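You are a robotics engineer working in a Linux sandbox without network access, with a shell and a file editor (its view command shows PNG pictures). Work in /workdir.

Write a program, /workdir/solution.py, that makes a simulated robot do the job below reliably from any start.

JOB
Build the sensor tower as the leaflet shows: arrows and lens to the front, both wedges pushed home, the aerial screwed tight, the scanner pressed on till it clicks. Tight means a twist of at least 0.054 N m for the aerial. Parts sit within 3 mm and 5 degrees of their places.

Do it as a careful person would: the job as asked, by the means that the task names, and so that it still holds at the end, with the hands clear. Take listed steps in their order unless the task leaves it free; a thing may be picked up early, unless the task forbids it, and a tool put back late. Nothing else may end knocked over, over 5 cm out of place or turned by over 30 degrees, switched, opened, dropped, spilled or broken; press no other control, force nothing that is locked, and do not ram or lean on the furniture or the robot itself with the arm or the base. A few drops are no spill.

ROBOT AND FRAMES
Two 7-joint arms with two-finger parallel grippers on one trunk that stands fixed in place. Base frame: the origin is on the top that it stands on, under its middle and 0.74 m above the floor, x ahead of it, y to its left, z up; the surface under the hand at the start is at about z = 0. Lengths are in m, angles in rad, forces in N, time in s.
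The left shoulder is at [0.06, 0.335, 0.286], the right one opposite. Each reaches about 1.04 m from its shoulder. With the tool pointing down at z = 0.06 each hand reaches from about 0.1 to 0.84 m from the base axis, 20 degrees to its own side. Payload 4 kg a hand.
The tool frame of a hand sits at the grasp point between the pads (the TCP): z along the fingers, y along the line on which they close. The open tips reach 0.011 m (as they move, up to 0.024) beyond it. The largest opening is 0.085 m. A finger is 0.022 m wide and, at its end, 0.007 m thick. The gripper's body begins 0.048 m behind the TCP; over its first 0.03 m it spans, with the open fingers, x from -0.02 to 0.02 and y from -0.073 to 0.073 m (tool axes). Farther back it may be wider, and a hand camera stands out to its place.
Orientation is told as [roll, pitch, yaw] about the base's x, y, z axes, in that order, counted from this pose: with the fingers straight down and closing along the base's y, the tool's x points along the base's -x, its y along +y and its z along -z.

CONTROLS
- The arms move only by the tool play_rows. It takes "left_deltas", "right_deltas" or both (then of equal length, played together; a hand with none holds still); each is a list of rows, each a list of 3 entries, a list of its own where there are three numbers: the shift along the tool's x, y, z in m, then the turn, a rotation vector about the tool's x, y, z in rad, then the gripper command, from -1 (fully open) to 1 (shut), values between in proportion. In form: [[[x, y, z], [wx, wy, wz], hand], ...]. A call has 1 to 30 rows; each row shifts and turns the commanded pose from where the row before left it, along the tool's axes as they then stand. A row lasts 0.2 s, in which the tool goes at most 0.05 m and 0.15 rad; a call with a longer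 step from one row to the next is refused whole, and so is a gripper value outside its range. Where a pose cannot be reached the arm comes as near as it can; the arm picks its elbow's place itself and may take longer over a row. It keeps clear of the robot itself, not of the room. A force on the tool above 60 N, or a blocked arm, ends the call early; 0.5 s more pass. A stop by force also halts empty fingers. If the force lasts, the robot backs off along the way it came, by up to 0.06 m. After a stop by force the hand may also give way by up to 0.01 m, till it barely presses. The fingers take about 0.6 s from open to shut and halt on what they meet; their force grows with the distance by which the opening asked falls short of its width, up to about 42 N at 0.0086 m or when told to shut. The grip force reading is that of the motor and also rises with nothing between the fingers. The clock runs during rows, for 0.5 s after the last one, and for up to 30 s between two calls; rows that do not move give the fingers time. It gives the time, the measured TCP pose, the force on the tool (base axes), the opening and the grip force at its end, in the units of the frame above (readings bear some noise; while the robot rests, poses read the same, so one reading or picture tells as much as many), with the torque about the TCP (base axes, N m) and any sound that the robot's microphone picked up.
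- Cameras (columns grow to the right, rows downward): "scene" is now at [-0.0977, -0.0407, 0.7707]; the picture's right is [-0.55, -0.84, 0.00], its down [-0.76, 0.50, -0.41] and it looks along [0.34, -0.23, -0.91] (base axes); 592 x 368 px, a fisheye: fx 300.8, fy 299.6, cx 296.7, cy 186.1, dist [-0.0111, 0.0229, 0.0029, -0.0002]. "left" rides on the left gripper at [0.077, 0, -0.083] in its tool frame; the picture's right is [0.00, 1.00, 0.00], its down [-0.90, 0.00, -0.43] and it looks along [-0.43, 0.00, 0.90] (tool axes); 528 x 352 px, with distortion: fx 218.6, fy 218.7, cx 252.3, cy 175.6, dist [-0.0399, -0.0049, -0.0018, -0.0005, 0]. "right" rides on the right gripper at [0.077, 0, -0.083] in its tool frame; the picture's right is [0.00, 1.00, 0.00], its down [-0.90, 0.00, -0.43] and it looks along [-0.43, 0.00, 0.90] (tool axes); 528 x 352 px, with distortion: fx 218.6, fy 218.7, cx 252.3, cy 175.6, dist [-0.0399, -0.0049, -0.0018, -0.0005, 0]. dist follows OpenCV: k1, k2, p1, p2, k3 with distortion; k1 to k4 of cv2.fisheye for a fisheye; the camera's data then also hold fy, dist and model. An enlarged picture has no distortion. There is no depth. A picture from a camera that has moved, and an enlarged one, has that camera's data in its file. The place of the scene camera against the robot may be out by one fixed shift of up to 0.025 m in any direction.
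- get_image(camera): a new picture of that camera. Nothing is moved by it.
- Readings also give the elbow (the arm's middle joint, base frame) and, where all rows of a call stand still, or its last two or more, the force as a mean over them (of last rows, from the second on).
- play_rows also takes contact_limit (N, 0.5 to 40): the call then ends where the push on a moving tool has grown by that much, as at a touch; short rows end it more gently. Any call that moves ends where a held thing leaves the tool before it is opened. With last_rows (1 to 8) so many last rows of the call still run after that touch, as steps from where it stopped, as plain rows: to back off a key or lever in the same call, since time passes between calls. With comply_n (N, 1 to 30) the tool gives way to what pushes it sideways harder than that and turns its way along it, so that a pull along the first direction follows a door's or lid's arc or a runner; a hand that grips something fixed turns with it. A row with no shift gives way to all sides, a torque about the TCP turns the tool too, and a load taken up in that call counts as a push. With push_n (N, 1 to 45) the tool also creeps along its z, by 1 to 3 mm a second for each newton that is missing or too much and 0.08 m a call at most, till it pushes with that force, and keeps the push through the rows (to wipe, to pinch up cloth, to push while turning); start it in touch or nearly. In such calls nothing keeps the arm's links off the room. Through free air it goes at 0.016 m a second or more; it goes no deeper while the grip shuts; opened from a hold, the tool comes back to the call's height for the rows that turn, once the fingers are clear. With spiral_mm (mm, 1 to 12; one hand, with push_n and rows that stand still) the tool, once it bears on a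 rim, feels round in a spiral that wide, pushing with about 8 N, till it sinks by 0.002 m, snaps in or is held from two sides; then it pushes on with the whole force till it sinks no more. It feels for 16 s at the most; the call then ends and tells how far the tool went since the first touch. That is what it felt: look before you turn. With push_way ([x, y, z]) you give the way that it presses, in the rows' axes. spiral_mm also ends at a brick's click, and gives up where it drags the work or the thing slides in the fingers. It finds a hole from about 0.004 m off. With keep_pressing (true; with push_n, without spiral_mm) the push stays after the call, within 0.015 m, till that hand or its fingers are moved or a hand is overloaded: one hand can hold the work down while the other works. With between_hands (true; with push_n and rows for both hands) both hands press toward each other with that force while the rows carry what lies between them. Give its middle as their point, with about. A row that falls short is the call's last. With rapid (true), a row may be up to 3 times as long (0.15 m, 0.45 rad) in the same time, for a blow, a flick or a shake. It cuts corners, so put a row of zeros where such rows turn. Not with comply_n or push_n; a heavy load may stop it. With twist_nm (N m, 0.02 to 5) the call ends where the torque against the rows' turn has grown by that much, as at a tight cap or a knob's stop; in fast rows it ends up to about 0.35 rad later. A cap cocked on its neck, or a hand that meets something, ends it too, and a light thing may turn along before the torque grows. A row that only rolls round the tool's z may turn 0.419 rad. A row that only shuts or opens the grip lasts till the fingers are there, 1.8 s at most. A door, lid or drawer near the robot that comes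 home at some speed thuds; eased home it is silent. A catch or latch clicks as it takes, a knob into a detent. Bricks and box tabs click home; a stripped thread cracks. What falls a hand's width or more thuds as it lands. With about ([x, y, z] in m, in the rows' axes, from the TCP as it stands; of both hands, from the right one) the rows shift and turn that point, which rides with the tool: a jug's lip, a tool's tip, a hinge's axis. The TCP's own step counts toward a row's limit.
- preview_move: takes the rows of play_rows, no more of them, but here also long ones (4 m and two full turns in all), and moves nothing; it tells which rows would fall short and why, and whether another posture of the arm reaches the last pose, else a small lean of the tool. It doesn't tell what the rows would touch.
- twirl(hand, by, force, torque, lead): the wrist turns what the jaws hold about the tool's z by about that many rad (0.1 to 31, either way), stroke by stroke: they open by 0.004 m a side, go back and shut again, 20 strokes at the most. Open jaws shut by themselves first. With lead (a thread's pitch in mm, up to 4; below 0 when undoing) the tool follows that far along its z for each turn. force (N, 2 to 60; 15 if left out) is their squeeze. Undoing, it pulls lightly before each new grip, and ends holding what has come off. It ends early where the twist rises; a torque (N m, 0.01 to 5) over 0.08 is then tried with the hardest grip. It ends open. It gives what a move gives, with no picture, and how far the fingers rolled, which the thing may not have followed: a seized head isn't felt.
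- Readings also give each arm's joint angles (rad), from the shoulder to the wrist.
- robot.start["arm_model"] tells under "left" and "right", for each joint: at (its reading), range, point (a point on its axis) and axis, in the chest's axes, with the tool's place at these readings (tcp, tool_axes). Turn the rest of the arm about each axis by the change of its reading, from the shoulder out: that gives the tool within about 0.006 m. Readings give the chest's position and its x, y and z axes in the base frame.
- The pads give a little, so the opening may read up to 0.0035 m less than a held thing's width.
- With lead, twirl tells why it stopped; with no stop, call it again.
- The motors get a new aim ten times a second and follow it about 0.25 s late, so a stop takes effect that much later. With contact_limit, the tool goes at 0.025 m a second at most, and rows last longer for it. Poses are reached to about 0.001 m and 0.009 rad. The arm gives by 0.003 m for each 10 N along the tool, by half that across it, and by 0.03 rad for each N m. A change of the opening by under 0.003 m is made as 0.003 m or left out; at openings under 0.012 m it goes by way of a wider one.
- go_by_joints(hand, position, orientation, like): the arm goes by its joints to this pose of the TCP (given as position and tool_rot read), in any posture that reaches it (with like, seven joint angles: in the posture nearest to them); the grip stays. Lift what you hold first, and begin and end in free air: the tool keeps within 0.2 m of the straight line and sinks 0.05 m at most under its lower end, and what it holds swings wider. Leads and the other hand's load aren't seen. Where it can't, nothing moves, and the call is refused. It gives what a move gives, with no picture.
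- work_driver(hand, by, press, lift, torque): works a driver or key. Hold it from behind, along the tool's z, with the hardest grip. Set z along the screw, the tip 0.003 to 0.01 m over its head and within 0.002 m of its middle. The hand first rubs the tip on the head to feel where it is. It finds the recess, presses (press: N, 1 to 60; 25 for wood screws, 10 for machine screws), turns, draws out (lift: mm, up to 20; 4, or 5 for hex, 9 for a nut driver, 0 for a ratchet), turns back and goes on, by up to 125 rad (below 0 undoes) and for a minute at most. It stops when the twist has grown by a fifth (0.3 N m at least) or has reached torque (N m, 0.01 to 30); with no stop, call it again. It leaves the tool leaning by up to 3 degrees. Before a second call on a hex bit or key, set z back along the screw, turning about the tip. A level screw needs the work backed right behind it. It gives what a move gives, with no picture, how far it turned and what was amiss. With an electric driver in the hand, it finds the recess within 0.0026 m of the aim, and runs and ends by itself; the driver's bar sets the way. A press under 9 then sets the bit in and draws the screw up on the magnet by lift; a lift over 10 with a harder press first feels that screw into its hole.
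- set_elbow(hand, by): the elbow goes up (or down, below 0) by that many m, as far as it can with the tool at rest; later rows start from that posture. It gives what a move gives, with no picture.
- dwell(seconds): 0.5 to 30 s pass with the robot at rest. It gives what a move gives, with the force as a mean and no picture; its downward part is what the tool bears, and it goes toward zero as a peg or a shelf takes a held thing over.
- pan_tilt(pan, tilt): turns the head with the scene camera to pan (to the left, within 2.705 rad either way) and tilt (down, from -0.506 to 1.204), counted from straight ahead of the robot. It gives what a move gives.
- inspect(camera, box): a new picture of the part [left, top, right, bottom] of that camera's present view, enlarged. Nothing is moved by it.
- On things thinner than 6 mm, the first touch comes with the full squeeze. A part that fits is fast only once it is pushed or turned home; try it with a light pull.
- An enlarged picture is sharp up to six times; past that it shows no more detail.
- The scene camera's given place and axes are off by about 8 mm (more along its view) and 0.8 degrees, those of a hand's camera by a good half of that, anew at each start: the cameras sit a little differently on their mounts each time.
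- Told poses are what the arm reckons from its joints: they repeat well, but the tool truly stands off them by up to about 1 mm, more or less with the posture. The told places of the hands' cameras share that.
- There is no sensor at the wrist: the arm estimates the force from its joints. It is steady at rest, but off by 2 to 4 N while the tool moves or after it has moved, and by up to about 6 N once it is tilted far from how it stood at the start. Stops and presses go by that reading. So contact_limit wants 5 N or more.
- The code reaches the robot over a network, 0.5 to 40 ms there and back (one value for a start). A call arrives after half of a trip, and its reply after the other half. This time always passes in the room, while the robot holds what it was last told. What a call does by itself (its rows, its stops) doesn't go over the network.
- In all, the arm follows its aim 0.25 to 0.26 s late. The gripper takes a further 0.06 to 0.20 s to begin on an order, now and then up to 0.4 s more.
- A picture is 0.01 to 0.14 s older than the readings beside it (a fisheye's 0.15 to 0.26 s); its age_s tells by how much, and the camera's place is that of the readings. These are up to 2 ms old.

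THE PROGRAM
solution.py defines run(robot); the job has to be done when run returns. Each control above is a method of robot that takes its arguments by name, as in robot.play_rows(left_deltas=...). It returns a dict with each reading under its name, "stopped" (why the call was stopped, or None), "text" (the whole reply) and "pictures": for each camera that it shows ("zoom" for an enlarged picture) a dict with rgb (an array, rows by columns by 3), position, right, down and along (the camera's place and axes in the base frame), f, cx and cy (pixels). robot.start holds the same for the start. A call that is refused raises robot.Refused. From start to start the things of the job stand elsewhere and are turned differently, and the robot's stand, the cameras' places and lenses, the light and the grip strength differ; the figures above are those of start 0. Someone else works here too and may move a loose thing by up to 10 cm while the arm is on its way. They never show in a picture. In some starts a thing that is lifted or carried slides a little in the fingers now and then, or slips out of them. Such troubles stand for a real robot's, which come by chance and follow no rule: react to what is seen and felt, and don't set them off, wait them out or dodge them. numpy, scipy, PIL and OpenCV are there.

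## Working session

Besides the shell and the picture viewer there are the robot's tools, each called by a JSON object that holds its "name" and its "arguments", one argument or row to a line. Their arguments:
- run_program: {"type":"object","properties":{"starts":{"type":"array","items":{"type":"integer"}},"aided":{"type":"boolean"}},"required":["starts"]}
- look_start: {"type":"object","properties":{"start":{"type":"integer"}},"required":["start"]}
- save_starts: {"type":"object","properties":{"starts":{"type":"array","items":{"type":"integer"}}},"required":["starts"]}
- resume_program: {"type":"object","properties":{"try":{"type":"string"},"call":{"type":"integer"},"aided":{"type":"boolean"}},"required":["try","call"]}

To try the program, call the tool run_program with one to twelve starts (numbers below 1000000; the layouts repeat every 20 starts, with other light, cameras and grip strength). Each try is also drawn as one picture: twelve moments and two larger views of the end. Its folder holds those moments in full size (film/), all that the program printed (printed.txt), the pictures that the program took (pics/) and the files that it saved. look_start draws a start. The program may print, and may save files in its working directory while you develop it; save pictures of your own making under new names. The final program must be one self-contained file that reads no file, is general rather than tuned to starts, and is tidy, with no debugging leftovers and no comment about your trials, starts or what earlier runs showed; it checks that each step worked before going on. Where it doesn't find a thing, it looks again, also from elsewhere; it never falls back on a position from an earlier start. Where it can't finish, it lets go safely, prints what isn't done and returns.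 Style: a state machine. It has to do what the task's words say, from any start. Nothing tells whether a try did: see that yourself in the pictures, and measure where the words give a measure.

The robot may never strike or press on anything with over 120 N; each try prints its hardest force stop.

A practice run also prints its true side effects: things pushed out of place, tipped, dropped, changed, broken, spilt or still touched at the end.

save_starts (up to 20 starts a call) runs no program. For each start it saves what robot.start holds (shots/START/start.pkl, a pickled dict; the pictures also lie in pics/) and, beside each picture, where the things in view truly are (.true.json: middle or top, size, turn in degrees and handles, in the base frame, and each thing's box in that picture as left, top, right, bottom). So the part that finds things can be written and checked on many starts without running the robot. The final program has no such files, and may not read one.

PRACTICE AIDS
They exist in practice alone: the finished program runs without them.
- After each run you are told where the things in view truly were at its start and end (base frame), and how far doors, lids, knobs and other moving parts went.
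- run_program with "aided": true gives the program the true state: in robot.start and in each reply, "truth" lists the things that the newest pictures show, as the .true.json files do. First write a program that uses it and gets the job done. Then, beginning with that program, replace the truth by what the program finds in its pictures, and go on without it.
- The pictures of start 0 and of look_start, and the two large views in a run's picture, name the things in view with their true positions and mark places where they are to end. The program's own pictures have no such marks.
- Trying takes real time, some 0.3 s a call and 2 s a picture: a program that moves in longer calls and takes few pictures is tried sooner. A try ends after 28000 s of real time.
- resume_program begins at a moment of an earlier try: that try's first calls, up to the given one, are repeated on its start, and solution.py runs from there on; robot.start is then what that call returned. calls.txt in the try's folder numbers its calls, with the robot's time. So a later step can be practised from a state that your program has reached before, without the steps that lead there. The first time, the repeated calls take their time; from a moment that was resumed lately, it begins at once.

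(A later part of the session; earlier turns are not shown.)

{"name": "run_program", "arguments": {
  "starts": [229,230,231,232,233,234,235,236,237,238,239,240]
}}

```text
start 229: the program ran to its end; ended at 1169 s after 592 calls; force stops 0; side effects: none; picture: runs/050_start229/film.png
truly, at the start (base frame, m): tower base middle [0.313, 0.091, 0.011], turned -100.0 degrees; gyro module middle [0.169, 0.14, 0.011], turned -146.0 degrees; tabbed side wall middle [0.372, 0.389, 0.07], turned -79.0 degrees; tabbed side wall middle [0.421, 0.398, 0.07], turned -79.0 degrees; notched front panel middle [0.274, 0.37, 0.047], turned -79.0 degrees; windowed rear panel middle [0.323, 0.379, 0.047], turned -79.0 degrees; camera middle [0.113, -0.116, 0.015], turned -102.0 degrees; roof plate middle [0.366, -0.123, 0.012], turned -94.0 degrees; wedge middle [0.28, -0.278, 0.013], turned -90.0 degrees; wedge middle [0.406, -0.276, 0.013], turned -73.0 degrees; laser scanner middle [0.134, 0.242, 0.024], turned -143.0 degrees; aerial middle [0.414, 0.303, 0.055], turned -79.0 degrees; panel holder middle [0.35, 0.369, 0.017], turned -79.0 degrees; leaflet middle [0.584, 0.095, 0.133], turned -90.0 degrees
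truly, at the end (base frame, m): tower base middle [0.313, 0.09, 0.011], turned -99.0 degrees; tabbed side wall middle [0.306, 0.046, 0.063], turned 170.0 degrees; tabbed side wall middle [0.32, 0.135, 0.063], turned 171.0 degrees; notched front panel middle [0.269, 0.098, 0.052], turned -99.0 degrees; windowed rear panel middle [0.358, 0.084, 0.052], turned -99.0 degrees; camera middle [0.263, 0.099, 0.071], turned -99.0 degrees; roof plate middle [0.313, 0.091, 0.099], turned -99.0 degrees; wedge middle [0.305, 0.043, 0.112], turned -101.0 degrees; wedge middle [0.32, 0.138, 0.112], turned 81.0 degrees; laser scanner middle [0.313, 0.091, 0.123], turned 174.0 degrees; aerial middle [0.349, 0.028, 0.145], turned -112.0 degrees
grasp: the gyro module isn't between the fingers
carry: the arm was stopped: stopped (left hand): the held thing left the tool; the commanded pose is now the measured one
carry: the arm was stopped: stopped (right hand): the held thing left the tool; the commanded pose is now the measured one
The tower is built.

start 230: the program ran to its end; ended at 758 s after 390 calls; force stops 0; side effects: none; picture: runs/050_start230/film.png
truly, at the start (base frame, m): tower base middle [0.328, 0.079, 0.011], turned 88.0 degrees; gyro module middle [0.186, 0.031, 0.011], turned -74.0 degrees; tabbed side wall middle [0.38, 0.312, 0.07], turned -90.0 degrees; tabbed side wall middle [0.43, 0.312, 0.07], turned -90.0 degrees; notched front panel middle [0.28, 0.311, 0.047], turned -90.0 degrees; windowed rear panel middle [0.33, 0.311, 0.047], turned -90.0 degrees; camera middle [0.122, 0.06, 0.015], turned -141.0 degrees; roof plate middle [0.336, -0.124, 0.012], turned -94.0 degrees; wedge middle [0.249, -0.275, 0.013], turned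 -108.0 degrees; wedge middle [0.437, -0.167, 0.013], turned -70.0 degrees; laser scanner middle [0.164, 0.207, 0.024], turned -1.0 degrees; aerial middle [0.406, 0.22, 0.055], turned -90.0 degrees; leaflet middle [0.58, 0.094, 0.133], turned -88.0 degrees; panel holder middle [0.356, 0.297, 0.017], turned -90.0 degrees
truly, at the end (base frame, m): tower base middle [0.329, 0.08, 0.011], turned 87.0 degrees; tabbed side wall middle [0.331, 0.125, 0.063], turned 177.0 degrees; tabbed side wall middle [0.327, 0.035, 0.063], turned 177.0 degrees; windowed rear panel middle [0.284, 0.082, 0.052], turned -93.0 degrees; roof plate middle [0.33, 0.08, 0.099], turned 87.0 degrees; wedge middle [0.327, 0.032, 0.112], turned -92.0 degrees; wedge middle [0.332, 0.128, 0.112], turned 88.0 degrees; laser scanner middle [0.33, 0.08, 0.123], turned -10.0 degrees; aerial middle [0.286, 0.138, 0.145], turned -121.0 degrees
The tower is built.

start 231: the program ran to its end; ended at 913 s after 466 calls; force stops 0; side effects: none; picture: runs/050_start231/film.png
truly, at the start (base frame, m): tower base middle [0.297, 0.022, 0.011], turned 0.0 degrees; gyro module middle [0.06, -0.128, 0.011], turned -153.0 degrees; tabbed side wall middle [0.312, 0.278, 0.07], turned -90.0 degrees; tabbed side wall middle [0.362, 0.278, 0.07], turned -90.0 degrees; notched front panel middle [0.212, 0.277, 0.047], turned -90.0 degrees; windowed rear panel middle [0.262, 0.277, 0.047], turned -90.0 degrees; camera middle [0.141, -0.029, 0.015], turned -141.0 degrees; roof plate middle [0.302, -0.22, 0.012], turned -100.0 degrees; wedge middle [0.147, -0.333, 0.013], turned -98.0 degrees; wedge middle [0.429, -0.26, 0.013], turned -80.0 degrees; laser scanner middle [0.09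, 0.069, 0.024], turned -85.0 degrees; aerial middle [0.338, 0.186, 0.055], turned -90.0 degrees; leaflet middle [0.528, -0.005, 0.133], turned -89.0 degrees; panel holder middle [0.288, 0.262, 0.017], turned -90.0 degrees
truly, at the end (base frame, m): tower base middle [0.299, 0.019, 0.011], turned 0.0 degrees; tabbed side wall middle [0.344, 0.019, 0.063], turned -90.0 degrees; tabbed side wall middle [0.254, 0.018, 0.063], turned -90.0 degrees; windowed rear panel middle [0.299, 0.064, 0.052], turned -180.0 degrees; roof plate middle [0.299, 0.018, 0.099], turned 0.0 degrees; wedge middle [0.347, 0.019, 0.112], turned 1.0 degrees; wedge middle [0.251, 0.018, 0.112], turned -179.0 degrees; laser scanner middle [0.299, 0.018, 0.123], turned -85.0 degrees; aerial middle [0.355, 0.065, 0.145], turned -87.0 degrees
grasp: the hand was stopped: stopped in row 17 (left hand): the force on the tool changed by as much as was asked; the commanded pose now lies on the row's line, as far along as the tool got
The tower is built.

start 232: the program ran to its end; ended at 875 s after 449 calls; force stops 0; side effects: none; picture: runs/050_start232/film.png
truly, at the start (base frame, m): tower base middle [0.3, 0.033, 0.011], turned -90.0 degrees; gyro module middle [0.132, -0.116, 0.011], turned 161.0 degrees; tabbed side wall middle [0.365, 0.339, 0.07], turned -89.0 degrees; tabbed side wall middle [0.415, 0.339, 0.07], turned -89.0 degrees; notched front panel middle [0.265, 0.337, 0.047], turned -89.0 degrees; windowed rear panel middle [0.315, 0.338, 0.047], turned -89.0 degrees; camera middle [0.195, -0.229, 0.015], turned 60.0 degrees; roof plate middle [0.375, -0.17, 0.012], turned -90.0 degrees; wedge middle [0.242, -0.325, 0.013], turned -124.0 degrees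; wedge middle [0.459, -0.294, 0.013], turned -55.0 degrees; laser scanner middle [0.155, 0.175, 0.024], turned -122.0 degrees; aerial middle [0.391, 0.247, 0.055], turned -89.0 degrees; leaflet middle [0.574, -0.011, 0.133], turned -92.0 degrees; panel holder middle [0.34, 0.323, 0.017], turned -89.0 degrees
truly, at the end (base frame, m): tower base middle [0.3, 0.033, 0.011], turned -90.0 degrees; tabbed side wall middle [0.301, -0.011, 0.063], turned -180.0 degrees; tabbed side wall middle [0.3, 0.079, 0.063], turned -180.0 degrees; notched front panel middle [0.255, 0.034, 0.052], turned -90.0 degrees; windowed rear panel middle [0.345, 0.034, 0.052], turned -90.0 degrees; camera middle [0.25, 0.033, 0.071], turned -90.0 degrees; roof plate middle [0.3, 0.034, 0.099], turned -89.0 degrees; wedge middle [0.299, 0.082, 0.112], turned 92.0 degrees; wedge middle [0.301, -0.015, 0.112], turned -89.0 degrees; laser scanner middle [0.3, 0.034, 0.123], turned -164.0 degrees; aerial middle [0.347, -0.021, 0.145], turned -58.0 degrees
grasp: the gyro module isn't between the fingers
The tower is built.

start 233: the program ran to its end; ended at 759 s after 386 calls; force stops 0; side effects: none; picture: runs/050_start233/film.png
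truly, at the start (base frame, m): tower base middle [0.351, 0.005, 0.011], turned 1.0 degrees; gyro module middle [0.189, 0.098, 0.011], turned 1.0 degrees; tabbed side wall middle [0.377, 0.275, 0.07], turned -87.0 degrees; tabbed side wall middle [0.426, 0.277, 0.07], turned -87.0 degrees; notched front panel middle [0.277, 0.27, 0.047], turned -87.0 degrees; windowed rear panel middle [0.327, 0.273, 0.047], turned -87.0 degrees; camera middle [0.201, 0.006, 0.015], turned 172.0 degrees; roof plate middle [0.313, -0.208, 0.012], turned -68.0 degrees; wedge middle [0.414, -0.368, 0.013], turned -117.0 degrees; wedge middle [0.329, -0.398, 0.013], turned -79.0 degrees; laser scanner middle [0.069, 0.072, 0.024], turned 180.0 degrees; aerial middle [0.406, 0.184, 0.055], turned -87.0 degrees; leaflet middle [0.582, -0.019, 0.133], turned -91.0 degrees; panel holder middle [0.352, 0.259, 0.017], turned -87.0 degrees
truly, at the end (base frame, m): tower base middle [0.352, 0.005, 0.011], turned 1.0 degrees; gyro module middle [0.352, 0.006, 0.028], turned 1.0 degrees; tabbed side wall middle [0.397, 0.005, 0.063], turned -89.0 degrees; tabbed side wall middle [0.307, 0.004, 0.063], turned -89.0 degrees; notched front panel middle [0.353, -0.04, 0.052], turned -179.0 degrees; windowed rear panel middle [0.352, 0.05, 0.052], turned -179.0 degrees; camera middle [0.352, -0.046, 0.071], turned 0.0 degrees; roof plate middle [0.352, 0.004, 0.099], turned 1.0 degrees; wedge middle [0.305, 0.003, 0.112], turned -179.0 degrees; wedge middle [0.4, 0.005, 0.112], turned 1.0 degrees; laser scanner middle [0.352, 0.004, 0.123], turned 166.0 degrees; aerial middle [0.408, 0.051, 0.145], turned -118.0 degrees
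The tower is built.

start 234: the program ran to its end; ended at 754 s after 385 calls; force stops 0; side effects: none; picture: runs/050_start234/film.png
truly, at the start (base frame, m): tower base middle [0.29, 0.045, 0.011], turned -90.0 degrees; gyro module middle [0.141, -0.067, 0.011], turned 134.0 degrees; tabbed side wall middle [0.372, 0.287, 0.07], turned -87.0 degrees; tabbed side wall middle [0.422, 0.289, 0.07], turned -87.0 degrees; notched front panel middle [0.272, 0.282, 0.047], turned -87.0 degrees; windowed rear panel middle [0.322, 0.284, 0.047], turned -87.0 degrees; camera middle [0.271, -0.145, 0.015], turned 44.0 degrees; roof plate middle [0.375, -0.17, 0.012], turned -90.0 degrees; wedge middle [0.254, -0.289, 0.013], turned -109.0 degrees; wedge middle [0.351, -0.331, 0.013], turned -53.0 degrees; laser scanner middle [0.153, 0.153, 0.024], turned -68.0 degrees; aerial middle [0.402, 0.196, 0.055], turned -87.0 degrees; leaflet middle [0.584, 0.045, 0.133], turned -90.0 degrees; panel holder middle [0.348, 0.27, 0.017], turned -87.0 degrees
truly, at the end (base frame, m): tower base middle [0.29, 0.044, 0.011], turned -90.0 degrees; gyro module middle [0.29, 0.044, 0.028], turned -90.0 degrees; tabbed side wall middle [0.29, 0.0, 0.063], turned 180.0 degrees; tabbed side wall middle [0.29, 0.09, 0.063], turned -180.0 degrees; notched front panel middle [0.245, 0.045, 0.052], turned -90.0 degrees; windowed rear panel middle [0.335, 0.045, 0.052], turned -90.0 degrees; camera middle [0.239, 0.044, 0.071], turned -90.0 degrees; roof plate middle [0.29, 0.045, 0.099], turned -90.0 degrees; wedge middle [0.29, -0.003, 0.112], turned -90.0 degrees; wedge middle [0.29, 0.092, 0.112], turned 91.0 degrees; laser scanner middle [0.29, 0.045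, 0.123], turned -73.0 degrees; aerial middle [0.336, -0.011, 0.145], turned -133.0 degrees
The tower is built.

start 235: the program ran to its end; ended at 775 s after 394 calls; force stops 0; side effects: none; picture: runs/050_start235/film.png
truly, at the start (base frame, m): tower base middle [0.304, 0.03, 0.011], turned -85.0 degrees; gyro module middle [0.061, 0.106, 0.011], turned 177.0 degrees; tabbed side wall middle [0.325, 0.284, 0.07], turned -82.0 degrees; tabbed side wall middle [0.374, 0.291, 0.07], turned -82.0 degrees; notched front panel middle [0.226, 0.27, 0.047], turned -82.0 degrees; windowed rear panel middle [0.275, 0.277, 0.047], turned -82.0 degrees; camera middle [0.157, -0.079, 0.015], turned -170.0 degrees; roof plate middle [0.306, -0.172, 0.012], turned -86.0 degrees; wedge middle [0.21, -0.313, 0.013], turned -58.0 degrees; wedge middle [0.435, -0.294, 0.013], turned -116.0 degrees; laser scanner middle [0.131, 0.23, 0.024], turned -73.0 degrees; aerial middle [0.363, 0.196, 0.055], turned -82.0 degrees; leaflet middle [0.534, 0.045, 0.133], turned -90.0 degrees; panel holder middle [0.302, 0.266, 0.017], turned -82.0 degrees
truly, at the end (base frame, m): tower base middle [0.303, 0.031, 0.011], turned -85.0 degrees; tabbed side wall middle [0.306, -0.014, 0.063], turned -176.0 degrees; tabbed side wall middle [0.298, 0.076, 0.063], turned -175.0 degrees; notched front panel middle [0.258, 0.027, 0.052], turned -85.0 degrees; windowed rear panel middle [0.347, 0.034, 0.052], turned -85.0 degrees; camera middle [0.251, 0.026, 0.071], turned -86.0 degrees; roof plate middle [0.302, 0.03, 0.099], turned -85.0 degrees; wedge middle [0.298, 0.078, 0.112], turned 95.0 degrees; wedge middle [0.306, -0.017, 0.112], turned -85.0 degrees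; laser scanner middle [0.302, 0.03, 0.123], turned -111.0 degrees; aerial middle [0.352, -0.022, 0.145], turned -129.0 degrees
The tower is built.

start 236: the program ran to its end; ended at 937 s after 446 calls; force stops 0; side effects: none; picture: runs/050_start236/film.png
truly, at the start (base frame, m): tower base middle [0.243, 0.114, 0.011], turned -3.0 degrees; gyro module middle [-0.012, 0.105, 0.011], turned 70.0 degrees; tabbed side wall middle [0.28, 0.361, 0.07], turned -89.0 degrees; tabbed side wall middle [0.33, 0.362, 0.07], turned -89.0 degrees; notched front panel middle [0.18, 0.359, 0.047], turned -89.0 degrees; windowed rear panel middle [0.23, 0.36, 0.047], turned -89.0 degrees; camera middle [0.047, -0.126, 0.015], turned -145.0 degrees; roof plate middle [0.234, -0.112, 0.012], turned -73.0 degrees; wedge middle [0.179, -0.297, 0.013], turned -82.0 degrees; wedge middle [0.291, -0.291, 0.013], turned -60.0 degrees; laser scanner middle [0.014, 0.216, 0.024], turned -67.0 degrees; aerial middle [0.307, 0.269, 0.055], turned -89.0 degrees; leaflet middle [0.474, 0.116, 0.133], turned -91.0 degrees; panel holder middle [0.255, 0.345, 0.017], turned -89.0 degrees
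truly, at the end (base frame, m): tower base middle [0.242, 0.113, 0.011], turned -3.0 degrees; tabbed side wall middle [0.287, 0.11, 0.063], turned -94.0 degrees; tabbed side wall middle [0.197, 0.115, 0.063], turned -93.0 degrees; notched front panel middle [0.239, 0.068, 0.052], turned 177.0 degrees; windowed rear panel middle [0.245, 0.158, 0.052], turned 177.0 degrees; camera middle [0.239, 0.062, 0.071], turned -3.0 degrees; roof plate middle [0.242, 0.112, 0.099], turned -3.0 degrees; wedge middle [0.289, 0.11, 0.112], turned -3.0 degrees; wedge middle [0.193, 0.115, 0.112], turned 177.0 degrees; laser scanner middle [0.242, 0.112, 0.123], turned -110.0 degrees; aerial middle [0.3, 0.155, 0.145], turned -92.0 degrees
The tower is built.

start 237: the program ran to its end; ended at 753 s after 384 calls; force stops 0; side effects: none; picture: runs/050_start237/film.png
truly, at the start (base frame, m): tower base middle [0.29, 0.039, 0.011], turned -94.0 degrees; gyro module middle [0.135, -0.011, 0.011], turned 93.0 degrees; tabbed side wall middle [0.375, 0.316, 0.07], turned -92.0 degrees; tabbed side wall middle [0.425, 0.314, 0.07], turned -92.0 degrees; notched front panel middle [0.275, 0.321, 0.047], turned -92.0 degrees; windowed rear panel middle [0.325, 0.319, 0.047], turned -92.0 degrees; camera middle [0.119, -0.121, 0.015], turned -109.0 degrees; roof plate middle [0.322, -0.18, 0.012], turned -88.0 degrees; wedge middle [0.201, -0.185, 0.013], turned -95.0 degrees; wedge middle [0.365, -0.308, 0.013], turned -72.0 degrees; laser scanner middle [0.133, 0.079, 0.024], turned -54.0 degrees; aerial middle [0.396, 0.223, 0.055], turned -92.0 degrees; leaflet middle [0.574, 0.048, 0.133], turned -89.0 degrees; panel holder middle [0.35, 0.303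, 0.017], turned -92.0 degrees
truly, at the end (base frame, m): tower base middle [0.291, 0.039, 0.011], turned -94.0 degrees; tabbed side wall middle [0.288, -0.005, 0.063], turned 176.0 degrees; tabbed side wall middle [0.294, 0.085, 0.063], turned 176.0 degrees; notched front panel middle [0.246, 0.043, 0.052], turned -94.0 degrees; windowed rear panel middle [0.336, 0.037, 0.052], turned -94.0 degrees; camera middle [0.24, 0.043, 0.071], turned -94.0 degrees; roof plate middle [0.291, 0.04, 0.099], turned -93.0 degrees; wedge middle [0.293, 0.088, 0.112], turned 87.0 degrees; wedge middle [0.287, -0.009, 0.112], turned -94.0 degrees; laser scanner middle [0.291, 0.04, 0.123], turned -94.0 degrees; aerial middle [0.333, -0.019, 0.145], turned -62.0 degrees
The tower is built.

start 238: the program ran to its end; ended at 746 s after 384 calls; force stops 0; side effects: none; picture: runs/050_start238/film.png
truly, at the start (base frame, m): tower base middle [0.29, 0.075, 0.011], turned -87.0 degrees; gyro module middle [0.1, 0.031, 0.011], turned -160.0 degrees; tabbed side wall middle [0.371, 0.371, 0.07], turned -92.0 degrees; tabbed side wall middle [0.421, 0.37, 0.07], turned -92.0 degrees; notched front panel middle [0.271, 0.375, 0.047], turned -92.0 degrees; windowed rear panel middle [0.321, 0.373, 0.047], turned -92.0 degrees; camera middle [0.185, -0.134, 0.015], turned -154.0 degrees; roof plate middle [0.375, -0.12, 0.012], turned -90.0 degrees; wedge middle [0.437, -0.245, 0.013], turned -95.0 degrees; wedge middle [0.244, -0.224, 0.013], turned -86.0 degrees; laser scanner middle [0.184, 0.279, 0.024], turned -63.0 degrees; aerial middle [0.393, 0.279, 0.055], turned -92.0 degrees; leaflet middle [0.568, 0.087, 0.133], turned -92.0 degrees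; panel holder middle [0.346, 0.357, 0.017], turned -92.0 degrees
truly, at the end (base frame, m): tower base middle [0.29, 0.076, 0.011], turned -87.0 degrees; tabbed side wall middle [0.293, 0.032, 0.063], turned -177.0 degrees; tabbed side wall middle [0.287, 0.121, 0.063], turned -177.0 degrees; notched front panel middle [0.245, 0.074, 0.052], turned 94.0 degrees; windowed rear panel middle [0.335, 0.079, 0.052], turned -86.0 degrees; camera middle [0.24, 0.074, 0.071], turned -86.0 degrees; roof plate middle [0.29, 0.077, 0.099], turned -86.0 degrees; wedge middle [0.286, 0.125, 0.112], turned 94.0 degrees; wedge middle [0.293, 0.029, 0.112], turned -87.0 degrees; laser scanner middle [0.29, 0.077, 0.123], turned -54.0 degrees; aerial middle [0.339, 0.024, 0.145], turned -144.0 degrees
The tower is built.

start 239: the program ran to its end; ended at 857 s after 426 calls; force stops 0; side effects: none; picture: runs/050_start239/film.png
truly, at the start (base frame, m): tower base middle [0.273, 0.075, 0.011], turned -86.0 degrees; gyro module middle [0.216, -0.133, 0.011], turned 93.0 degrees; tabbed side wall middle [0.323, 0.316, 0.07], turned -108.0 degrees; tabbed side wall middle [0.371, 0.301, 0.07], turned -108.0 degrees; notched front panel middle [0.228, 0.347, 0.047], turned -108.0 degrees; windowed rear panel middle [0.276, 0.331, 0.047], turned -108.0 degrees; camera middle [0.111, -0.023, 0.015], turned -112.0 degrees; roof plate middle [0.34, -0.127, 0.012], turned -87.0 degrees; wedge middle [0.23, -0.276, 0.013], turned -116.0 degrees; wedge middle [0.212, -0.345, 0.013], turned -97.0 degrees; laser scanner middle [0.047, 0.136, 0.024], turned -137.0 degrees; aerial middle [0.319, 0.221, 0.055], turned -108.0 degrees; leaflet middle [0.534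, 0.045, 0.133], turned -90.0 degrees; panel holder middle [0.295, 0.309, 0.017], turned -108.0 degrees
truly, at the end (base frame, m): tower base middle [0.272, 0.075, 0.011], turned -85.0 degrees; gyro module middle [0.273, 0.075, 0.028], turned -85.0 degrees; tabbed side wall middle [0.277, 0.031, 0.063], turned -175.0 degrees; tabbed side wall middle [0.268, 0.12, 0.063], turned -175.0 degrees; notched front panel middle [0.227, 0.072, 0.052], turned -85.0 degrees; windowed rear panel middle [0.317, 0.08, 0.052], turned -85.0 degrees; camera middle [0.222, 0.071, 0.071], turned -85.0 degrees; roof plate middle [0.272, 0.075, 0.099], turned -84.0 degrees; wedge middle [0.267, 0.123, 0.112], turned 95.0 degrees; wedge middle [0.277, 0.028, 0.112], turned -84.0 degrees; laser scanner middle [0.272, 0.075, 0.123], turned -146.0 degrees; aerial middle [0.323, 0.024, 0.145], turned -157.0 degrees
The tower is built.

start 240: the program ran to its end; ended at 788 s after 401 calls; force stops 0; side effects: none; picture: runs/050_start240/film.png
truly, at the start (base frame, m): tower base middle [0.229, -0.056, 0.011], turned -177.0 degrees; gyro module middle [0.167, -0.197, 0.011], turned 52.0 degrees; tabbed side wall middle [0.375, 0.195, 0.07], turned -90.0 degrees; tabbed side wall middle [0.425, 0.195, 0.07], turned -90.0 degrees; notched front panel middle [0.275, 0.195, 0.047], turned -90.0 degrees; windowed rear panel middle [0.325, 0.195, 0.047], turned -90.0 degrees; camera middle [0.406, -0.02, 0.015], turned -122.0 degrees; roof plate middle [0.405, -0.272, 0.012], turned -88.0 degrees; wedge middle [0.294, -0.314, 0.013], turned -118.0 degrees; wedge middle [0.328, -0.436, 0.013], turned -97.0 degrees; laser scanner middle [0.189, 0.128, 0.024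], turned -82.0 degrees; aerial middle [0.4, 0.103, 0.055], turned -90.0 degrees; leaflet middle [0.584, -0.055, 0.133], turned -90.0 degrees; panel holder middle [0.35, 0.18, 0.017], turned -90.0 degrees
truly, at the end (base frame, m): tower base middle [0.23, -0.055, 0.011], turned -176.0 degrees; tabbed side wall middle [0.185, -0.059, 0.063], turned -86.0 degrees; tabbed side wall middle [0.275, -0.052, 0.063], turned -86.0 degrees; windowed rear panel middle [0.233, -0.1, 0.052], turned -176.0 degrees; camera middle [0.227, -0.005, 0.071], turned -176.0 degrees; roof plate middle [0.23, -0.055, 0.099], turned -176.0 degrees; wedge middle [0.278, -0.052, 0.112], turned 5.0 degrees; wedge middle [0.182, -0.059, 0.112], turned -176.0 degrees; laser scanner middle [0.23, -0.055, 0.123], turned -86.0 degrees; aerial middle [0.178, -0.106, 0.145], turned -24.0 degrees
The tower is built.
```

```bash
cd /workdir && cat audit.py && python audit.py 050 "{229:(0.313,0.09,-99),230:(0.329,0.08,87),231:(0.299,0.019,0),232:(0.3,0.033,-90),233:(0.352,0.005,1),234:(0.29,0.044,-90),235:(0.303,0.031,-85),236:(0.242,0.113,-3),237:(0.291,0.039,-94),238:(0.29,0.076,-87),239:(0.272,0.075,-85),240:(0.23,-0.055,-176)}"
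```

```text
# usage: audit.py RUNPREFIX  -> for every try of that run: the last picture that shows the gyro in the tower, and the last one that faces the lens
import sys,glob,json,numpy as np,cv2,re
ims=[]
for d in sorted(glob.glob(f'/workdir/runs/{sys.argv[1]}_start*')):
    n=int(d.split('start')[-1]); x,y,yaw=eval(sys.argv[2])[n]; yaw=np.radians(yaw)
    R=np.array([[np.cos(yaw),-np.sin(yaw),0],[np.sin(yaw),np.cos(yaw),0],[0,0,1]])
    g=np.array([x,y,0.038]); c=np.array([x,y,0])+R@[0,-0.066,0.068]; front=R@[0,-1,0]
    G=C=None; bestc=-9
    for j in sorted(glob.glob(d+'/pics/*_zoom.json')):
        m=json.load(open(j)); A=np.array([m['right'],m['down'],m['along']]); e=np.array(m['position'])
        im=cv2.imread(j[:-4]+'png'); k=int(j.split('/')[-1][:3])
        def crop(p,half):
            l=A@(p-e)
            if l[2]<.05 or l[2]>.45: return None
            u,v=m['cx']+m['f']*l[0]/l[2],m['cy']+m['f']*l[1]/l[2]; h=m['f']*half/l[2]
            if not(20<u<im.shape[1]-20 and 20<v<im.shape[0]-20): return None
            s=100/h; M=np.float32([[s,0,100-s*u],[0,s,100-s*v]]); o=cv2.warpAffine(im,M,(200,200)); return o
        o=crop(g,.1)
        if o is not None:
            q=o[85:115,85:115].astype(float); red=((q[...,2]>1.7*q[...,1])&(q[...,2]>50)).mean()
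            if red>.25 and G is None and (o.sum(2)>0).mean()>.7: G=(k,o)
        o=crop(c,.07)
        sc=front@(e-c)/np.linalg.norm(e-c)
        if o is not None and k>(G[0]+150 if G else 999):
            if sc>bestc: bestc=sc; C=(k,o)
    row=[]
    for t in (G,C):
        o=np.zeros((200,200,3),np.uint8) if t is None else np.clip(t[1]*1.5,0,255).astype(np.uint8)
        cv2.putText(o,f'{n}/{t[0] if t else 0}',(3,16),0,.55,(0,255,255),1); row.append(o)
    ims.append(np.hstack(row))
while len(ims)%3: ims.append(ims[0]*0)
cv2.imwrite('/workdir/m.png',np.vstack([np.hstack(ims[i:i+3]) for i in range(0,len(ims),3)]))
```

View /workdir/m.png

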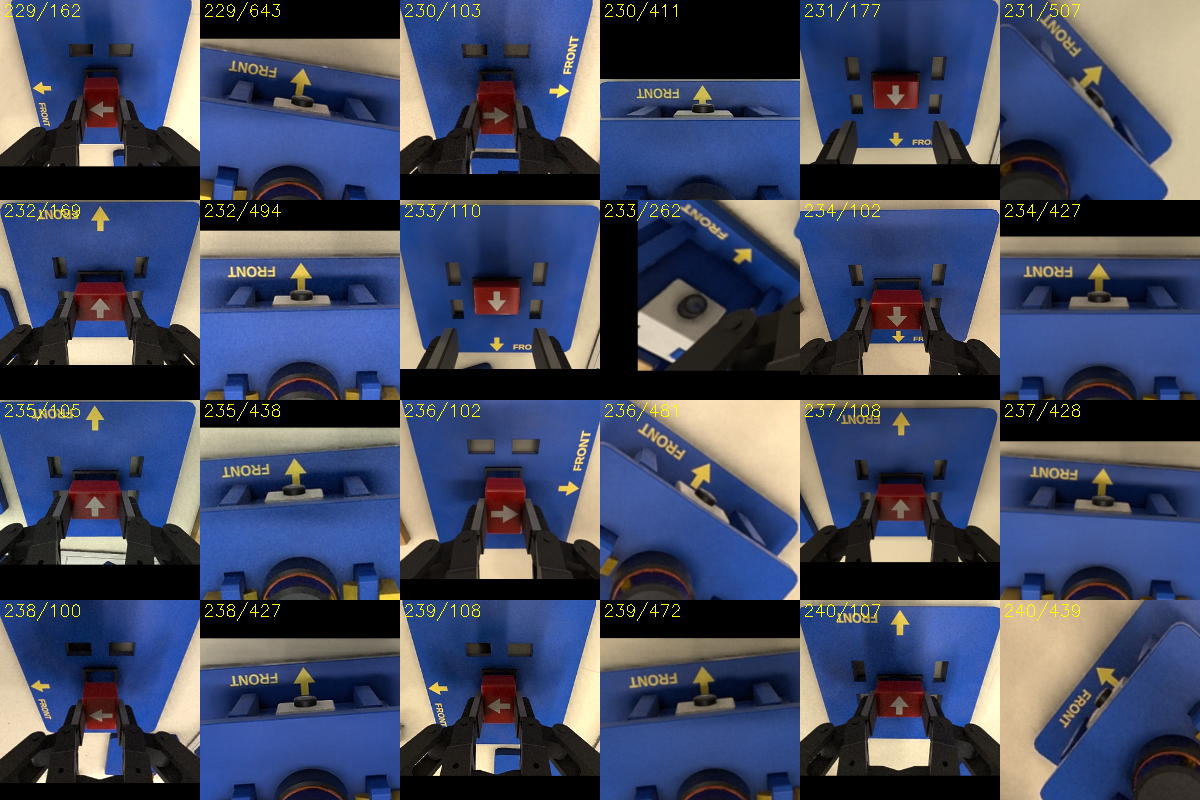

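```bash
cd /workdir && ls runs/050_start231 runs/050_start231/pics | head -20; grep -n -i "stopp" runs/050_start231/calls.txt | head -5 | cut -c1-250; sed -n 1,5p runs/050_start231/calls.txt | cut -c1-250; awk 'NR>=60 && NR<=100' runs/050_start231/calls.txt | cut -c1-140
```

```text
runs/050_start231:
calls.txt
film
film.png
pics
printed.txt
solution.py

runs/050_start231/pics:
000_left.json
000_left.png
000_right.json
000_right.png
000_scene.json
000_scene.png
013_zoom.json
013_zoom.png
014_zoom.json
014_zoom.png
015_zoom.json
1 2.4 s go_by_joints
2 4.8 s go_by_joints
3 7.2 s go_by_joints
4 9.6 s go_by_joints
5 12.1 s go_by_joints
60 108.8 s inspect
61 109.6 s inspect
62 109.6 s inspect
63 109.6 s inspect
64 109.7 s inspect
65 109.7 s inspect
66 109.7 s inspect
67 109.7 s inspect
68 119.8 s play_rows
69 122.5 s go_by_joints
70 124.2 s go_by_joints
71 126.2 s go_by_joints
72 126.2 s inspect
73 127.1 s play_rows
74 131.1 s play_rows
75 131.8 s play_rows
76 135.3 s play_rows
77 138.2 s go_by_joints
78 140.5 s go_by_joints
79 142.2 s go_by_joints
80 142.2 s inspect
81 142.3 s inspect
82 142.3 s inspect
83 142.3 s inspect
84 142.3 s inspect
85 142.4 s inspect
86 142.4 s inspect
87 146.4 s go_by_joints
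88 148.5 s go_by_joints
89 150.7 s go_by_joints
90 152.8 s go_by_joints
91 152.8 s inspect
92 152.8 s inspect
93 155.0 s go_by_joints
94 157.2 s go_by_joints
95 157.2 s inspect
96 159.6 s go_by_joints
97 162.2 s go_by_joints
98 164.7 s go_by_joints
99 167.3 s go_by_joints
100 169.9 s go_by_joints
```

{"name": "run_program", "arguments": {
  "starts": [241,242,243,244,245,246,247,248]
}}

```text
start 241: the program ran to its end; ended at 898 s after 433 calls; force stops 0; side effects: none; picture: runs/051_start241/film.png
truly, at the start (base frame, m): tower base middle [0.251, 0.091, 0.011], turned -102.0 degrees; gyro module middle [0.0, 0.116, 0.011], turned 135.0 degrees; tabbed side wall middle [0.269, 0.354, 0.07], turned -94.0 degrees; tabbed side wall middle [0.319, 0.351, 0.07], turned -94.0 degrees; notched front panel middle [0.169, 0.361, 0.047], turned -94.0 degrees; windowed rear panel middle [0.219, 0.358, 0.047], turned -94.0 degrees; camera middle [0.087, -0.083, 0.015], turned 111.0 degrees; roof plate middle [0.253, -0.118, 0.012], turned -91.0 degrees; wedge middle [0.217, -0.293, 0.013], turned -88.0 degrees; wedge middle [0.346, -0.202, 0.013], turned -80.0 degrees; laser scanner middle [0.082, 0.103, 0.024], turned -77.0 degrees; aerial middle [0.287, 0.261, 0.055], turned -94.0 degrees; leaflet middle [0.478, 0.017, 0.133], turned -92.0 degrees; panel holder middle [0.243, 0.341, 0.017], turned -94.0 degrees
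truly, at the end (base frame, m): tower base middle [0.25, 0.092, 0.011], turned -102.0 degrees; tabbed side wall middle [0.241, 0.048, 0.063], turned 168.0 degrees; tabbed side wall middle [0.259, 0.136, 0.063], turned 168.0 degrees; notched front panel middle [0.206, 0.101, 0.052], turned 78.0 degrees; windowed rear panel middle [0.295, 0.083, 0.052], turned -102.0 degrees; camera middle [0.2, 0.102, 0.071], turned -103.0 degrees; roof plate middle [0.251, 0.092, 0.099], turned -102.0 degrees; wedge middle [0.241, 0.044, 0.112], turned -101.0 degrees; wedge middle [0.26, 0.139, 0.112], turned 79.0 degrees; laser scanner middle [0.251, 0.092, 0.123], turned -88.0 degrees; aerial middle [0.284, 0.028, 0.145], turned -101.0 degrees
The tower is built.

start 242: the program ran to its end; ended at 742 s after 380 calls; force stops 0; side effects: none; picture: runs/051_start242/film.png
truly, at the start (base frame, m): tower base middle [0.31, -0.067, 0.011], turned -86.0 degrees; gyro module middle [0.097, -0.195, 0.011], turned -145.0 degrees; tabbed side wall middle [0.367, 0.205, 0.07], turned -93.0 degrees; tabbed side wall middle [0.417, 0.202, 0.07], turned -93.0 degrees; notched front panel middle [0.267, 0.209, 0.047], turned -93.0 degrees; windowed rear panel middle [0.317, 0.207, 0.047], turned -93.0 degrees; camera middle [0.179, -0.134, 0.015], turned -66.0 degrees; roof plate middle [0.35, -0.278, 0.012], turned -95.0 degrees; wedge middle [0.219, -0.282, 0.013], turned -124.0 degrees; wedge middle [0.333, -0.449, 0.013], turned -100.0 degrees; laser scanner middle [0.106, 0.017, 0.024], turned -103.0 degrees; aerial middle [0.387, 0.112, 0.055], turned -93.0 degrees; leaflet middle [0.572, -0.132, 0.133], turned -88.0 degrees; panel holder middle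 [0.341, 0.191, 0.017], turned -93.0 degrees
truly, at the end (base frame, m): tower base middle [0.311, -0.067, 0.011], turned -86.0 degrees; tabbed side wall middle [0.314, -0.112, 0.063], turned -176.0 degrees; tabbed side wall middle [0.307, -0.022, 0.063], turned -176.0 degrees; notched front panel middle [0.266, -0.07, 0.052], turned -86.0 degrees; windowed rear panel middle [0.356, -0.064, 0.052], turned -86.0 degrees; camera middle [0.26, -0.07, 0.071], turned -86.0 degrees; roof plate middle [0.31, -0.067, 0.099], turned -86.0 degrees; wedge middle [0.307, -0.019, 0.112], turned 94.0 degrees; wedge middle [0.313, -0.116, 0.112], turned -86.0 degrees; laser scanner middle [0.31, -0.067, 0.123], turned -173.0 degrees; aerial middle [0.36, -0.12, 0.145], turned -84.0 degrees
The tower is built.

start 243: the program ran to its end; ended at 986 s after 494 calls; force stops 0; side effects: none; picture: runs/051_start243/film.png
truly, at the start (base frame, m): tower base middle [0.276, 0.034, 0.011], turned -94.0 degrees; gyro module middle [0.081, 0.046, 0.011], turned 120.0 degrees; tabbed side wall middle [0.38, 0.325, 0.07], turned -87.0 degrees; tabbed side wall middle [0.429, 0.327, 0.07], turned -87.0 degrees; notched front panel middle [0.28, 0.32, 0.047], turned -87.0 degrees; windowed rear panel middle [0.33, 0.322, 0.047], turned -87.0 degrees; camera middle [0.079, -0.098, 0.015], turned 135.0 degrees; roof plate middle [0.371, -0.173, 0.012], turned -99.0 degrees; wedge middle [0.322, -0.317, 0.013], turned -118.0 degrees; wedge middle [0.261, -0.246, 0.013], turned -95.0 degrees; laser scanner middle [0.191, 0.2, 0.024], turned -101.0 degrees; aerial middle [0.409, 0.234, 0.055], turned -87.0 degrees; leaflet middle [0.572, -0.027, 0.133],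 turned -92.0 degrees; panel holder middle [0.355, 0.309, 0.017], turned -87.0 degrees
truly, at the end (base frame, m): tower base middle [0.276, 0.031, 0.011], turned -94.0 degrees; tabbed side wall middle [0.272, -0.013, 0.063], turned 176.0 degrees; tabbed side wall middle [0.279, 0.076, 0.063], turned 176.0 degrees; notched front panel middle [0.231, 0.035, 0.052], turned -94.0 degrees; windowed rear panel middle [0.32, 0.028, 0.052], turned -94.0 degrees; camera middle [0.224, 0.036, 0.071], turned -94.0 degrees; roof plate middle [0.275, 0.031, 0.099], turned -94.0 degrees; wedge middle [0.278, 0.079, 0.112], turned 86.0 degrees; wedge middle [0.271, -0.017, 0.112], turned -94.0 degrees; laser scanner middle [0.275, 0.031, 0.123], turned -97.0 degrees; aerial middle [0.317, -0.028, 0.145], turned -138.0 degrees
lift: the hand was stopped: stopped in row 14 (left hand): the held thing left the tool; the commanded pose is now the measured one
The tower is built.

start 244: the program ran to its end; ended at 738 s after 382 calls; force stops 0; side effects: none; picture: runs/051_start244/film.png
truly, at the start (base frame, m): tower base middle [0.29, -0.009, 0.011], turned -89.0 degrees; gyro module middle [0.131, -0.133, 0.011], turned -97.0 degrees; tabbed side wall middle [0.382, 0.219, 0.07], turned -93.0 degrees; tabbed side wall middle [0.432, 0.216, 0.07], turned -93.0 degrees; notched front panel middle [0.282, 0.223, 0.047], turned -93.0 degrees; windowed rear panel middle [0.332, 0.221, 0.047], turned -93.0 degrees; camera middle [0.056, -0.113, 0.015], turned 13.0 degrees; roof plate middle [0.356, -0.217, 0.012], turned -80.0 degrees; wedge middle [0.267, -0.348, 0.013], turned -79.0 degrees; wedge middle [0.248, -0.235, 0.013], turned -100.0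 degrees; laser scanner middle [0.106, 0.004, 0.024], turned -85.0 degrees; aerial middle [0.403, 0.126, 0.055], turned -93.0 degrees; panel holder middle [0.357, 0.205, 0.017], turned -93.0 degrees; leaflet middle [0.584, -0.005, 0.133], turned -90.0 degrees
truly, at the end (base frame, m): tower base middle [0.29, -0.008, 0.011], turned -89.0 degrees; tabbed side wall middle [0.29, -0.053, 0.063], turned -179.0 degrees; tabbed side wall middle [0.288, 0.037, 0.063], turned -179.0 degrees; notched front panel middle [0.244, -0.009, 0.052], turned -89.0 degrees; windowed rear panel middle [0.334, -0.007, 0.052], turned -89.0 degrees; camera middle [0.239, -0.01, 0.071], turned -89.0 degrees; roof plate middle [0.289, -0.008, 0.099], turned -89.0 degrees; wedge middle [0.29, -0.056, 0.112], turned -88.0 degrees; wedge middle [0.288, 0.039, 0.112], turned 91.0 degrees; laser scanner middle [0.289, -0.008, 0.123], turned -56.0 degrees; aerial middle [0.336, -0.063, 0.145], turned -132.0 degrees
The tower is built.

start 245: the program ran to its end; ended at 764 s after 390 calls; force stops 0; side effects: none; picture: runs/051_start245/film.png
truly, at the start (base frame, m): tower base middle [0.368, 0.085, 0.011], turned -80.0 degrees; gyro module middle [0.178, -0.062, 0.011], turned 19.0 degrees; tabbed side wall middle [0.308, 0.393, 0.07], turned -83.0 degrees; tabbed side wall middle [0.357, 0.399, 0.07], turned -83.0 degrees; notched front panel middle [0.208, 0.38, 0.047], turned -83.0 degrees; windowed rear panel middle [0.258, 0.387, 0.047], turned -83.0 degrees; camera middle [0.169, 0.043, 0.015], turned -140.0 degrees; roof plate middle [0.371, -0.127, 0.012], turned -84.0 degrees; wedge middle [0.238, -0.235, 0.013], turned -88.0 degrees; wedge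 middle [0.485, -0.197, 0.013], turned -65.0 degrees; laser scanner middle [0.2, 0.211, 0.024], turned -80.0 degrees; aerial middle [0.344, 0.305, 0.055], turned -83.0 degrees; leaflet middle [0.584, 0.095, 0.133], turned -90.0 degrees; panel holder middle [0.285, 0.375, 0.017], turned -83.0 degrees
truly, at the end (base frame, m): tower base middle [0.368, 0.085, 0.011], turned -80.0 degrees; gyro module middle [0.367, 0.086, 0.028], turned -80.0 degrees; tabbed side wall middle [0.375, 0.041, 0.063], turned -170.0 degrees; tabbed side wall middle [0.359, 0.13, 0.063], turned -170.0 degrees; notched front panel middle [0.323, 0.078, 0.052], turned -80.0 degrees; windowed rear panel middle [0.412, 0.094, 0.052], turned -80.0 degrees; camera middle [0.317, 0.076, 0.071], turned -80.0 degrees; roof plate middle [0.367, 0.086, 0.099], turned -80.0 degrees; wedge middle [0.375, 0.038, 0.112], turned -79.0 degrees; wedge middle [0.358, 0.133, 0.112], turned 101.0 degrees; laser scanner middle [0.367, 0.086, 0.123], turned -85.0 degrees; aerial middle [0.422, 0.039, 0.145], turned -137.0 degrees
The tower is built.

start 246: the program ran to its end; ended at 987 s after 523 calls; force stops 0; side effects: none; picture: runs/051_start246/film.png
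truly, at the start (base frame, m): tower base middle [0.316, -0.083, 0.011], turned 178.0 degrees; gyro module middle [0.151, -0.241, 0.011], turned 132.0 degrees; tabbed side wall middle [0.345, 0.246, 0.07], turned -79.0 degrees; tabbed side wall middle [0.394, 0.255, 0.07], turned -79.0 degrees; notched front panel middle [0.247, 0.226, 0.047], turned -79.0 degrees; windowed rear panel middle [0.296, 0.236, 0.047], turned -79.0 degrees; camera middle [0.174, -0.08, 0.015], turned 80.0 degrees; roof plate middle [0.358, -0.274, 0.012], turned -97.0 degrees; wedge middle [0.247, -0.387, 0.013], turned -64.0 degrees; wedge middle [0.418, -0.43, 0.013], turned -93.0 degrees; laser scanner middle [0.153, 0.076, 0.024], turned -88.0 degrees; aerial middle [0.388, 0.16, 0.055], turned -79.0 degrees; leaflet middle [0.572, -0.048, 0.133], turned -89.0 degrees; panel holder middle [0.324, 0.226, 0.017], turned -79.0 degrees
truly, at the end (base frame, m): tower base middle [0.316, -0.084, 0.011], turned 178.0 degrees; tabbed side wall middle [0.271, -0.082, 0.063], turned -92.0 degrees; tabbed side wall middle [0.361, -0.086, 0.063], turned -92.0 degrees; notched front panel middle [0.318, -0.039, 0.052], turned 178.0 degrees; windowed rear panel middle [0.314, -0.129, 0.052], turned 178.0 degrees; camera middle [0.318, -0.033, 0.071], turned 178.0 degrees; roof plate middle [0.316, -0.084, 0.099], turned 178.0 degrees; wedge middle [0.363, -0.086, 0.112], turned -2.0 degrees; wedge middle [0.267, -0.082, 0.112], turned 178.0 degrees; laser scanner middle [0.316, -0.084, 0.123], turned -34.0 degrees; aerial middle [0.258, -0.128, 0.145], turned -104.0 degrees
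grasp: the gyro module isn't between the fingers
slide_in: the right wedge doesn't go in
The tower is built.

start 247: the program ran to its end; ended at 858 s after 440 calls; force stops 0; side effects: none; picture: runs/051_start247/film.png
truly, at the start (base frame, m): tower base middle [0.269, -0.074, 0.011], turned -91.0 degrees; gyro module middle [0.418, -0.04, 0.011], turned -93.0 degrees; tabbed side wall middle [0.383, 0.23, 0.07], turned -90.0 degrees; tabbed side wall middle [0.433, 0.23, 0.07], turned -90.0 degrees; notched front panel middle [0.283, 0.231, 0.047], turned -90.0 degrees; windowed rear panel middle [0.333, 0.231, 0.047], turned -90.0 degrees; camera middle [0.101, -0.142, 0.015], turned 173.0 degrees; roof plate middle [0.34, -0.278, 0.012], turned -87.0 degrees; wedge middle [0.299, -0.42, 0.013], turned -105.0 degrees; wedge middle [0.482, -0.351, 0.013], turned -52.0 degrees; laser scanner middle [0.267, 0.071, 0.024], turned -100.0 degrees; aerial middle [0.408, 0.138, 0.055], turned -90.0 degrees; leaflet middle [0.584, -0.055, 0.133], turned -90.0 degrees; panel holder middle [0.358, 0.215, 0.017], turned -90.0 degrees
truly, at the end (base frame, m): tower base middle [0.268, -0.073, 0.011], turned -91.0 degrees; gyro module middle [0.269, -0.072, 0.028], turned -91.0 degrees; tabbed side wall middle [0.267, -0.118, 0.063], turned 179.0 degrees; tabbed side wall middle [0.268, -0.028, 0.063], turned 179.0 degrees; notched front panel middle [0.223, -0.072, 0.052], turned -91.0 degrees; windowed rear panel middle [0.313, -0.074, 0.052], turned -91.0 degrees; camera middle [0.217, -0.072, 0.071], turned -91.0 degrees; roof plate middle [0.267, -0.073, 0.099], turned -91.0 degrees; wedge middle [0.267, -0.122, 0.112], turned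 -91.0 degrees; wedge middle [0.268, -0.025, 0.112], turned 89.0 degrees; laser scanner middle [0.267, -0.073, 0.123], turned -133.0 degrees; aerial middle [0.312, -0.13, 0.145], turned -90.0 degrees
lift: the hand was stopped: stopped in row 8 (left hand): the held thing left the tool; the commanded pose is now the measured one
lower: the hand was stopped: stopped in row 9 (right hand): the force on the tool changed by as much as was asked; the commanded pose now lies on the row's line, as far along as the tool got
The tower is built.

start 248: the program ran to its end; ended at 900 s after 459 calls; force stops 0; side effects: none; picture: runs/051_start248/film.png
truly, at the start (base frame, m): tower base middle [0.339, 0.088, 0.011], turned -91.0 degrees; gyro module middle [0.069, -0.085, 0.011], turned -110.0 degrees; tabbed side wall middle [0.381, 0.311, 0.07], turned -89.0 degrees; tabbed side wall middle [0.431, 0.311, 0.07], turned -89.0 degrees; notched front panel middle [0.281, 0.31, 0.047], turned -89.0 degrees; windowed rear panel middle [0.331, 0.31, 0.047], turned -89.0 degrees; camera middle [0.239, -0.09, 0.015], turned -4.0 degrees; roof plate middle [0.391, -0.164, 0.012], turned -86.0 degrees; wedge middle [0.226, -0.289, 0.013], turned -114.0 degrees; wedge middle [0.408, -0.308, 0.013], turned -97.0 degrees; laser scanner middle [0.161, 0.111, 0.024], turned -90.0 degrees; aerial middle [0.406, 0.219, 0.055], turned -89.0 degrees; leaflet middle [0.582, 0.037, 0.133], turned -89.0 degrees; panel holder middle [0.356, 0.295, 0.017], turned -89.0 degrees
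truly, at the end (base frame, m): tower base middle [0.342, 0.084, 0.011], turned -91.0 degrees; tabbed side wall middle [0.341, 0.04, 0.063], turned 179.0 degrees; tabbed side wall middle [0.343, 0.13, 0.063], turned 179.0 degrees; notched front panel middle [0.297, 0.086, 0.052], turned -91.0 degrees; windowed rear panel middle [0.387, 0.084, 0.052], turned -91.0 degrees; camera middle [0.291, 0.086, 0.071], turned -91.0 degrees; roof plate middle [0.342, 0.085, 0.099], turned -91.0 degrees; wedge middle [0.341, 0.037, 0.112], turned -91.0 degrees; wedge middle [0.343, 0.133, 0.112], turned 89.0 degrees; laser scanner middle [0.342, 0.085, 0.123], turned -132.0 degrees; aerial middle [0.387, 0.028, 0.145], turned -149.0 degrees
carry: the arm was stopped: stopped (left hand): the held thing left the tool; the commanded pose is now the measured one
The tower is built.
```

```bash
cd /workdir && python audit.py 051 "{241:(0.25,0.092,-102),242:(0.311,-0.067,-86),243:(0.276,0.031,-94),244:(0.29,-0.008,-89),245:(0.368,0.085,-80),246:(0.316,-0.084,178),247:(0.268,-0.073,-91),248:(0.342,0.084,-91)}" && python - <<'EOF'
import cv2,glob,numpy as np
d='/workdir/runs/050_start231/pics/'
f=[p for p in sorted(glob.glob(d+'*_zoom.png')) if 60<=int(p.split('/')[-1][:3])<=130]
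print([p.split('/')[-1][:3] for p in f])
ims=[]
for p in f:
    im=cv2.imread(p); s=min(240/im.shape[1],180/im.shape[0]); im=cv2.resize(im,None,fx=s,fy=s,interpolation=cv2.INTER_AREA)
    o=np.zeros((180,240,3),np.uint8); o[:im.shape[0],:im.shape[1]]=im[:180,:240]; cv2.putText(o,p.split('/')[-1][:3],(3,16),0,.55,(0,255,255),1); ims.append(o)
while len(ims)%6: ims.append(ims[0]*0)
cv2.imwrite('/workdir/m2.png',np.vstack([np.hstack(ims[i:i+6]) for i in range(0,len(ims),6)]))
EOF
```

```text
['062', '068', '075', '076', '077', '078', '079', '080', '081', '082', '083', '090', '099', '100', '101', '102', '103', '104', '105', '111', '112', '116', '123']
```

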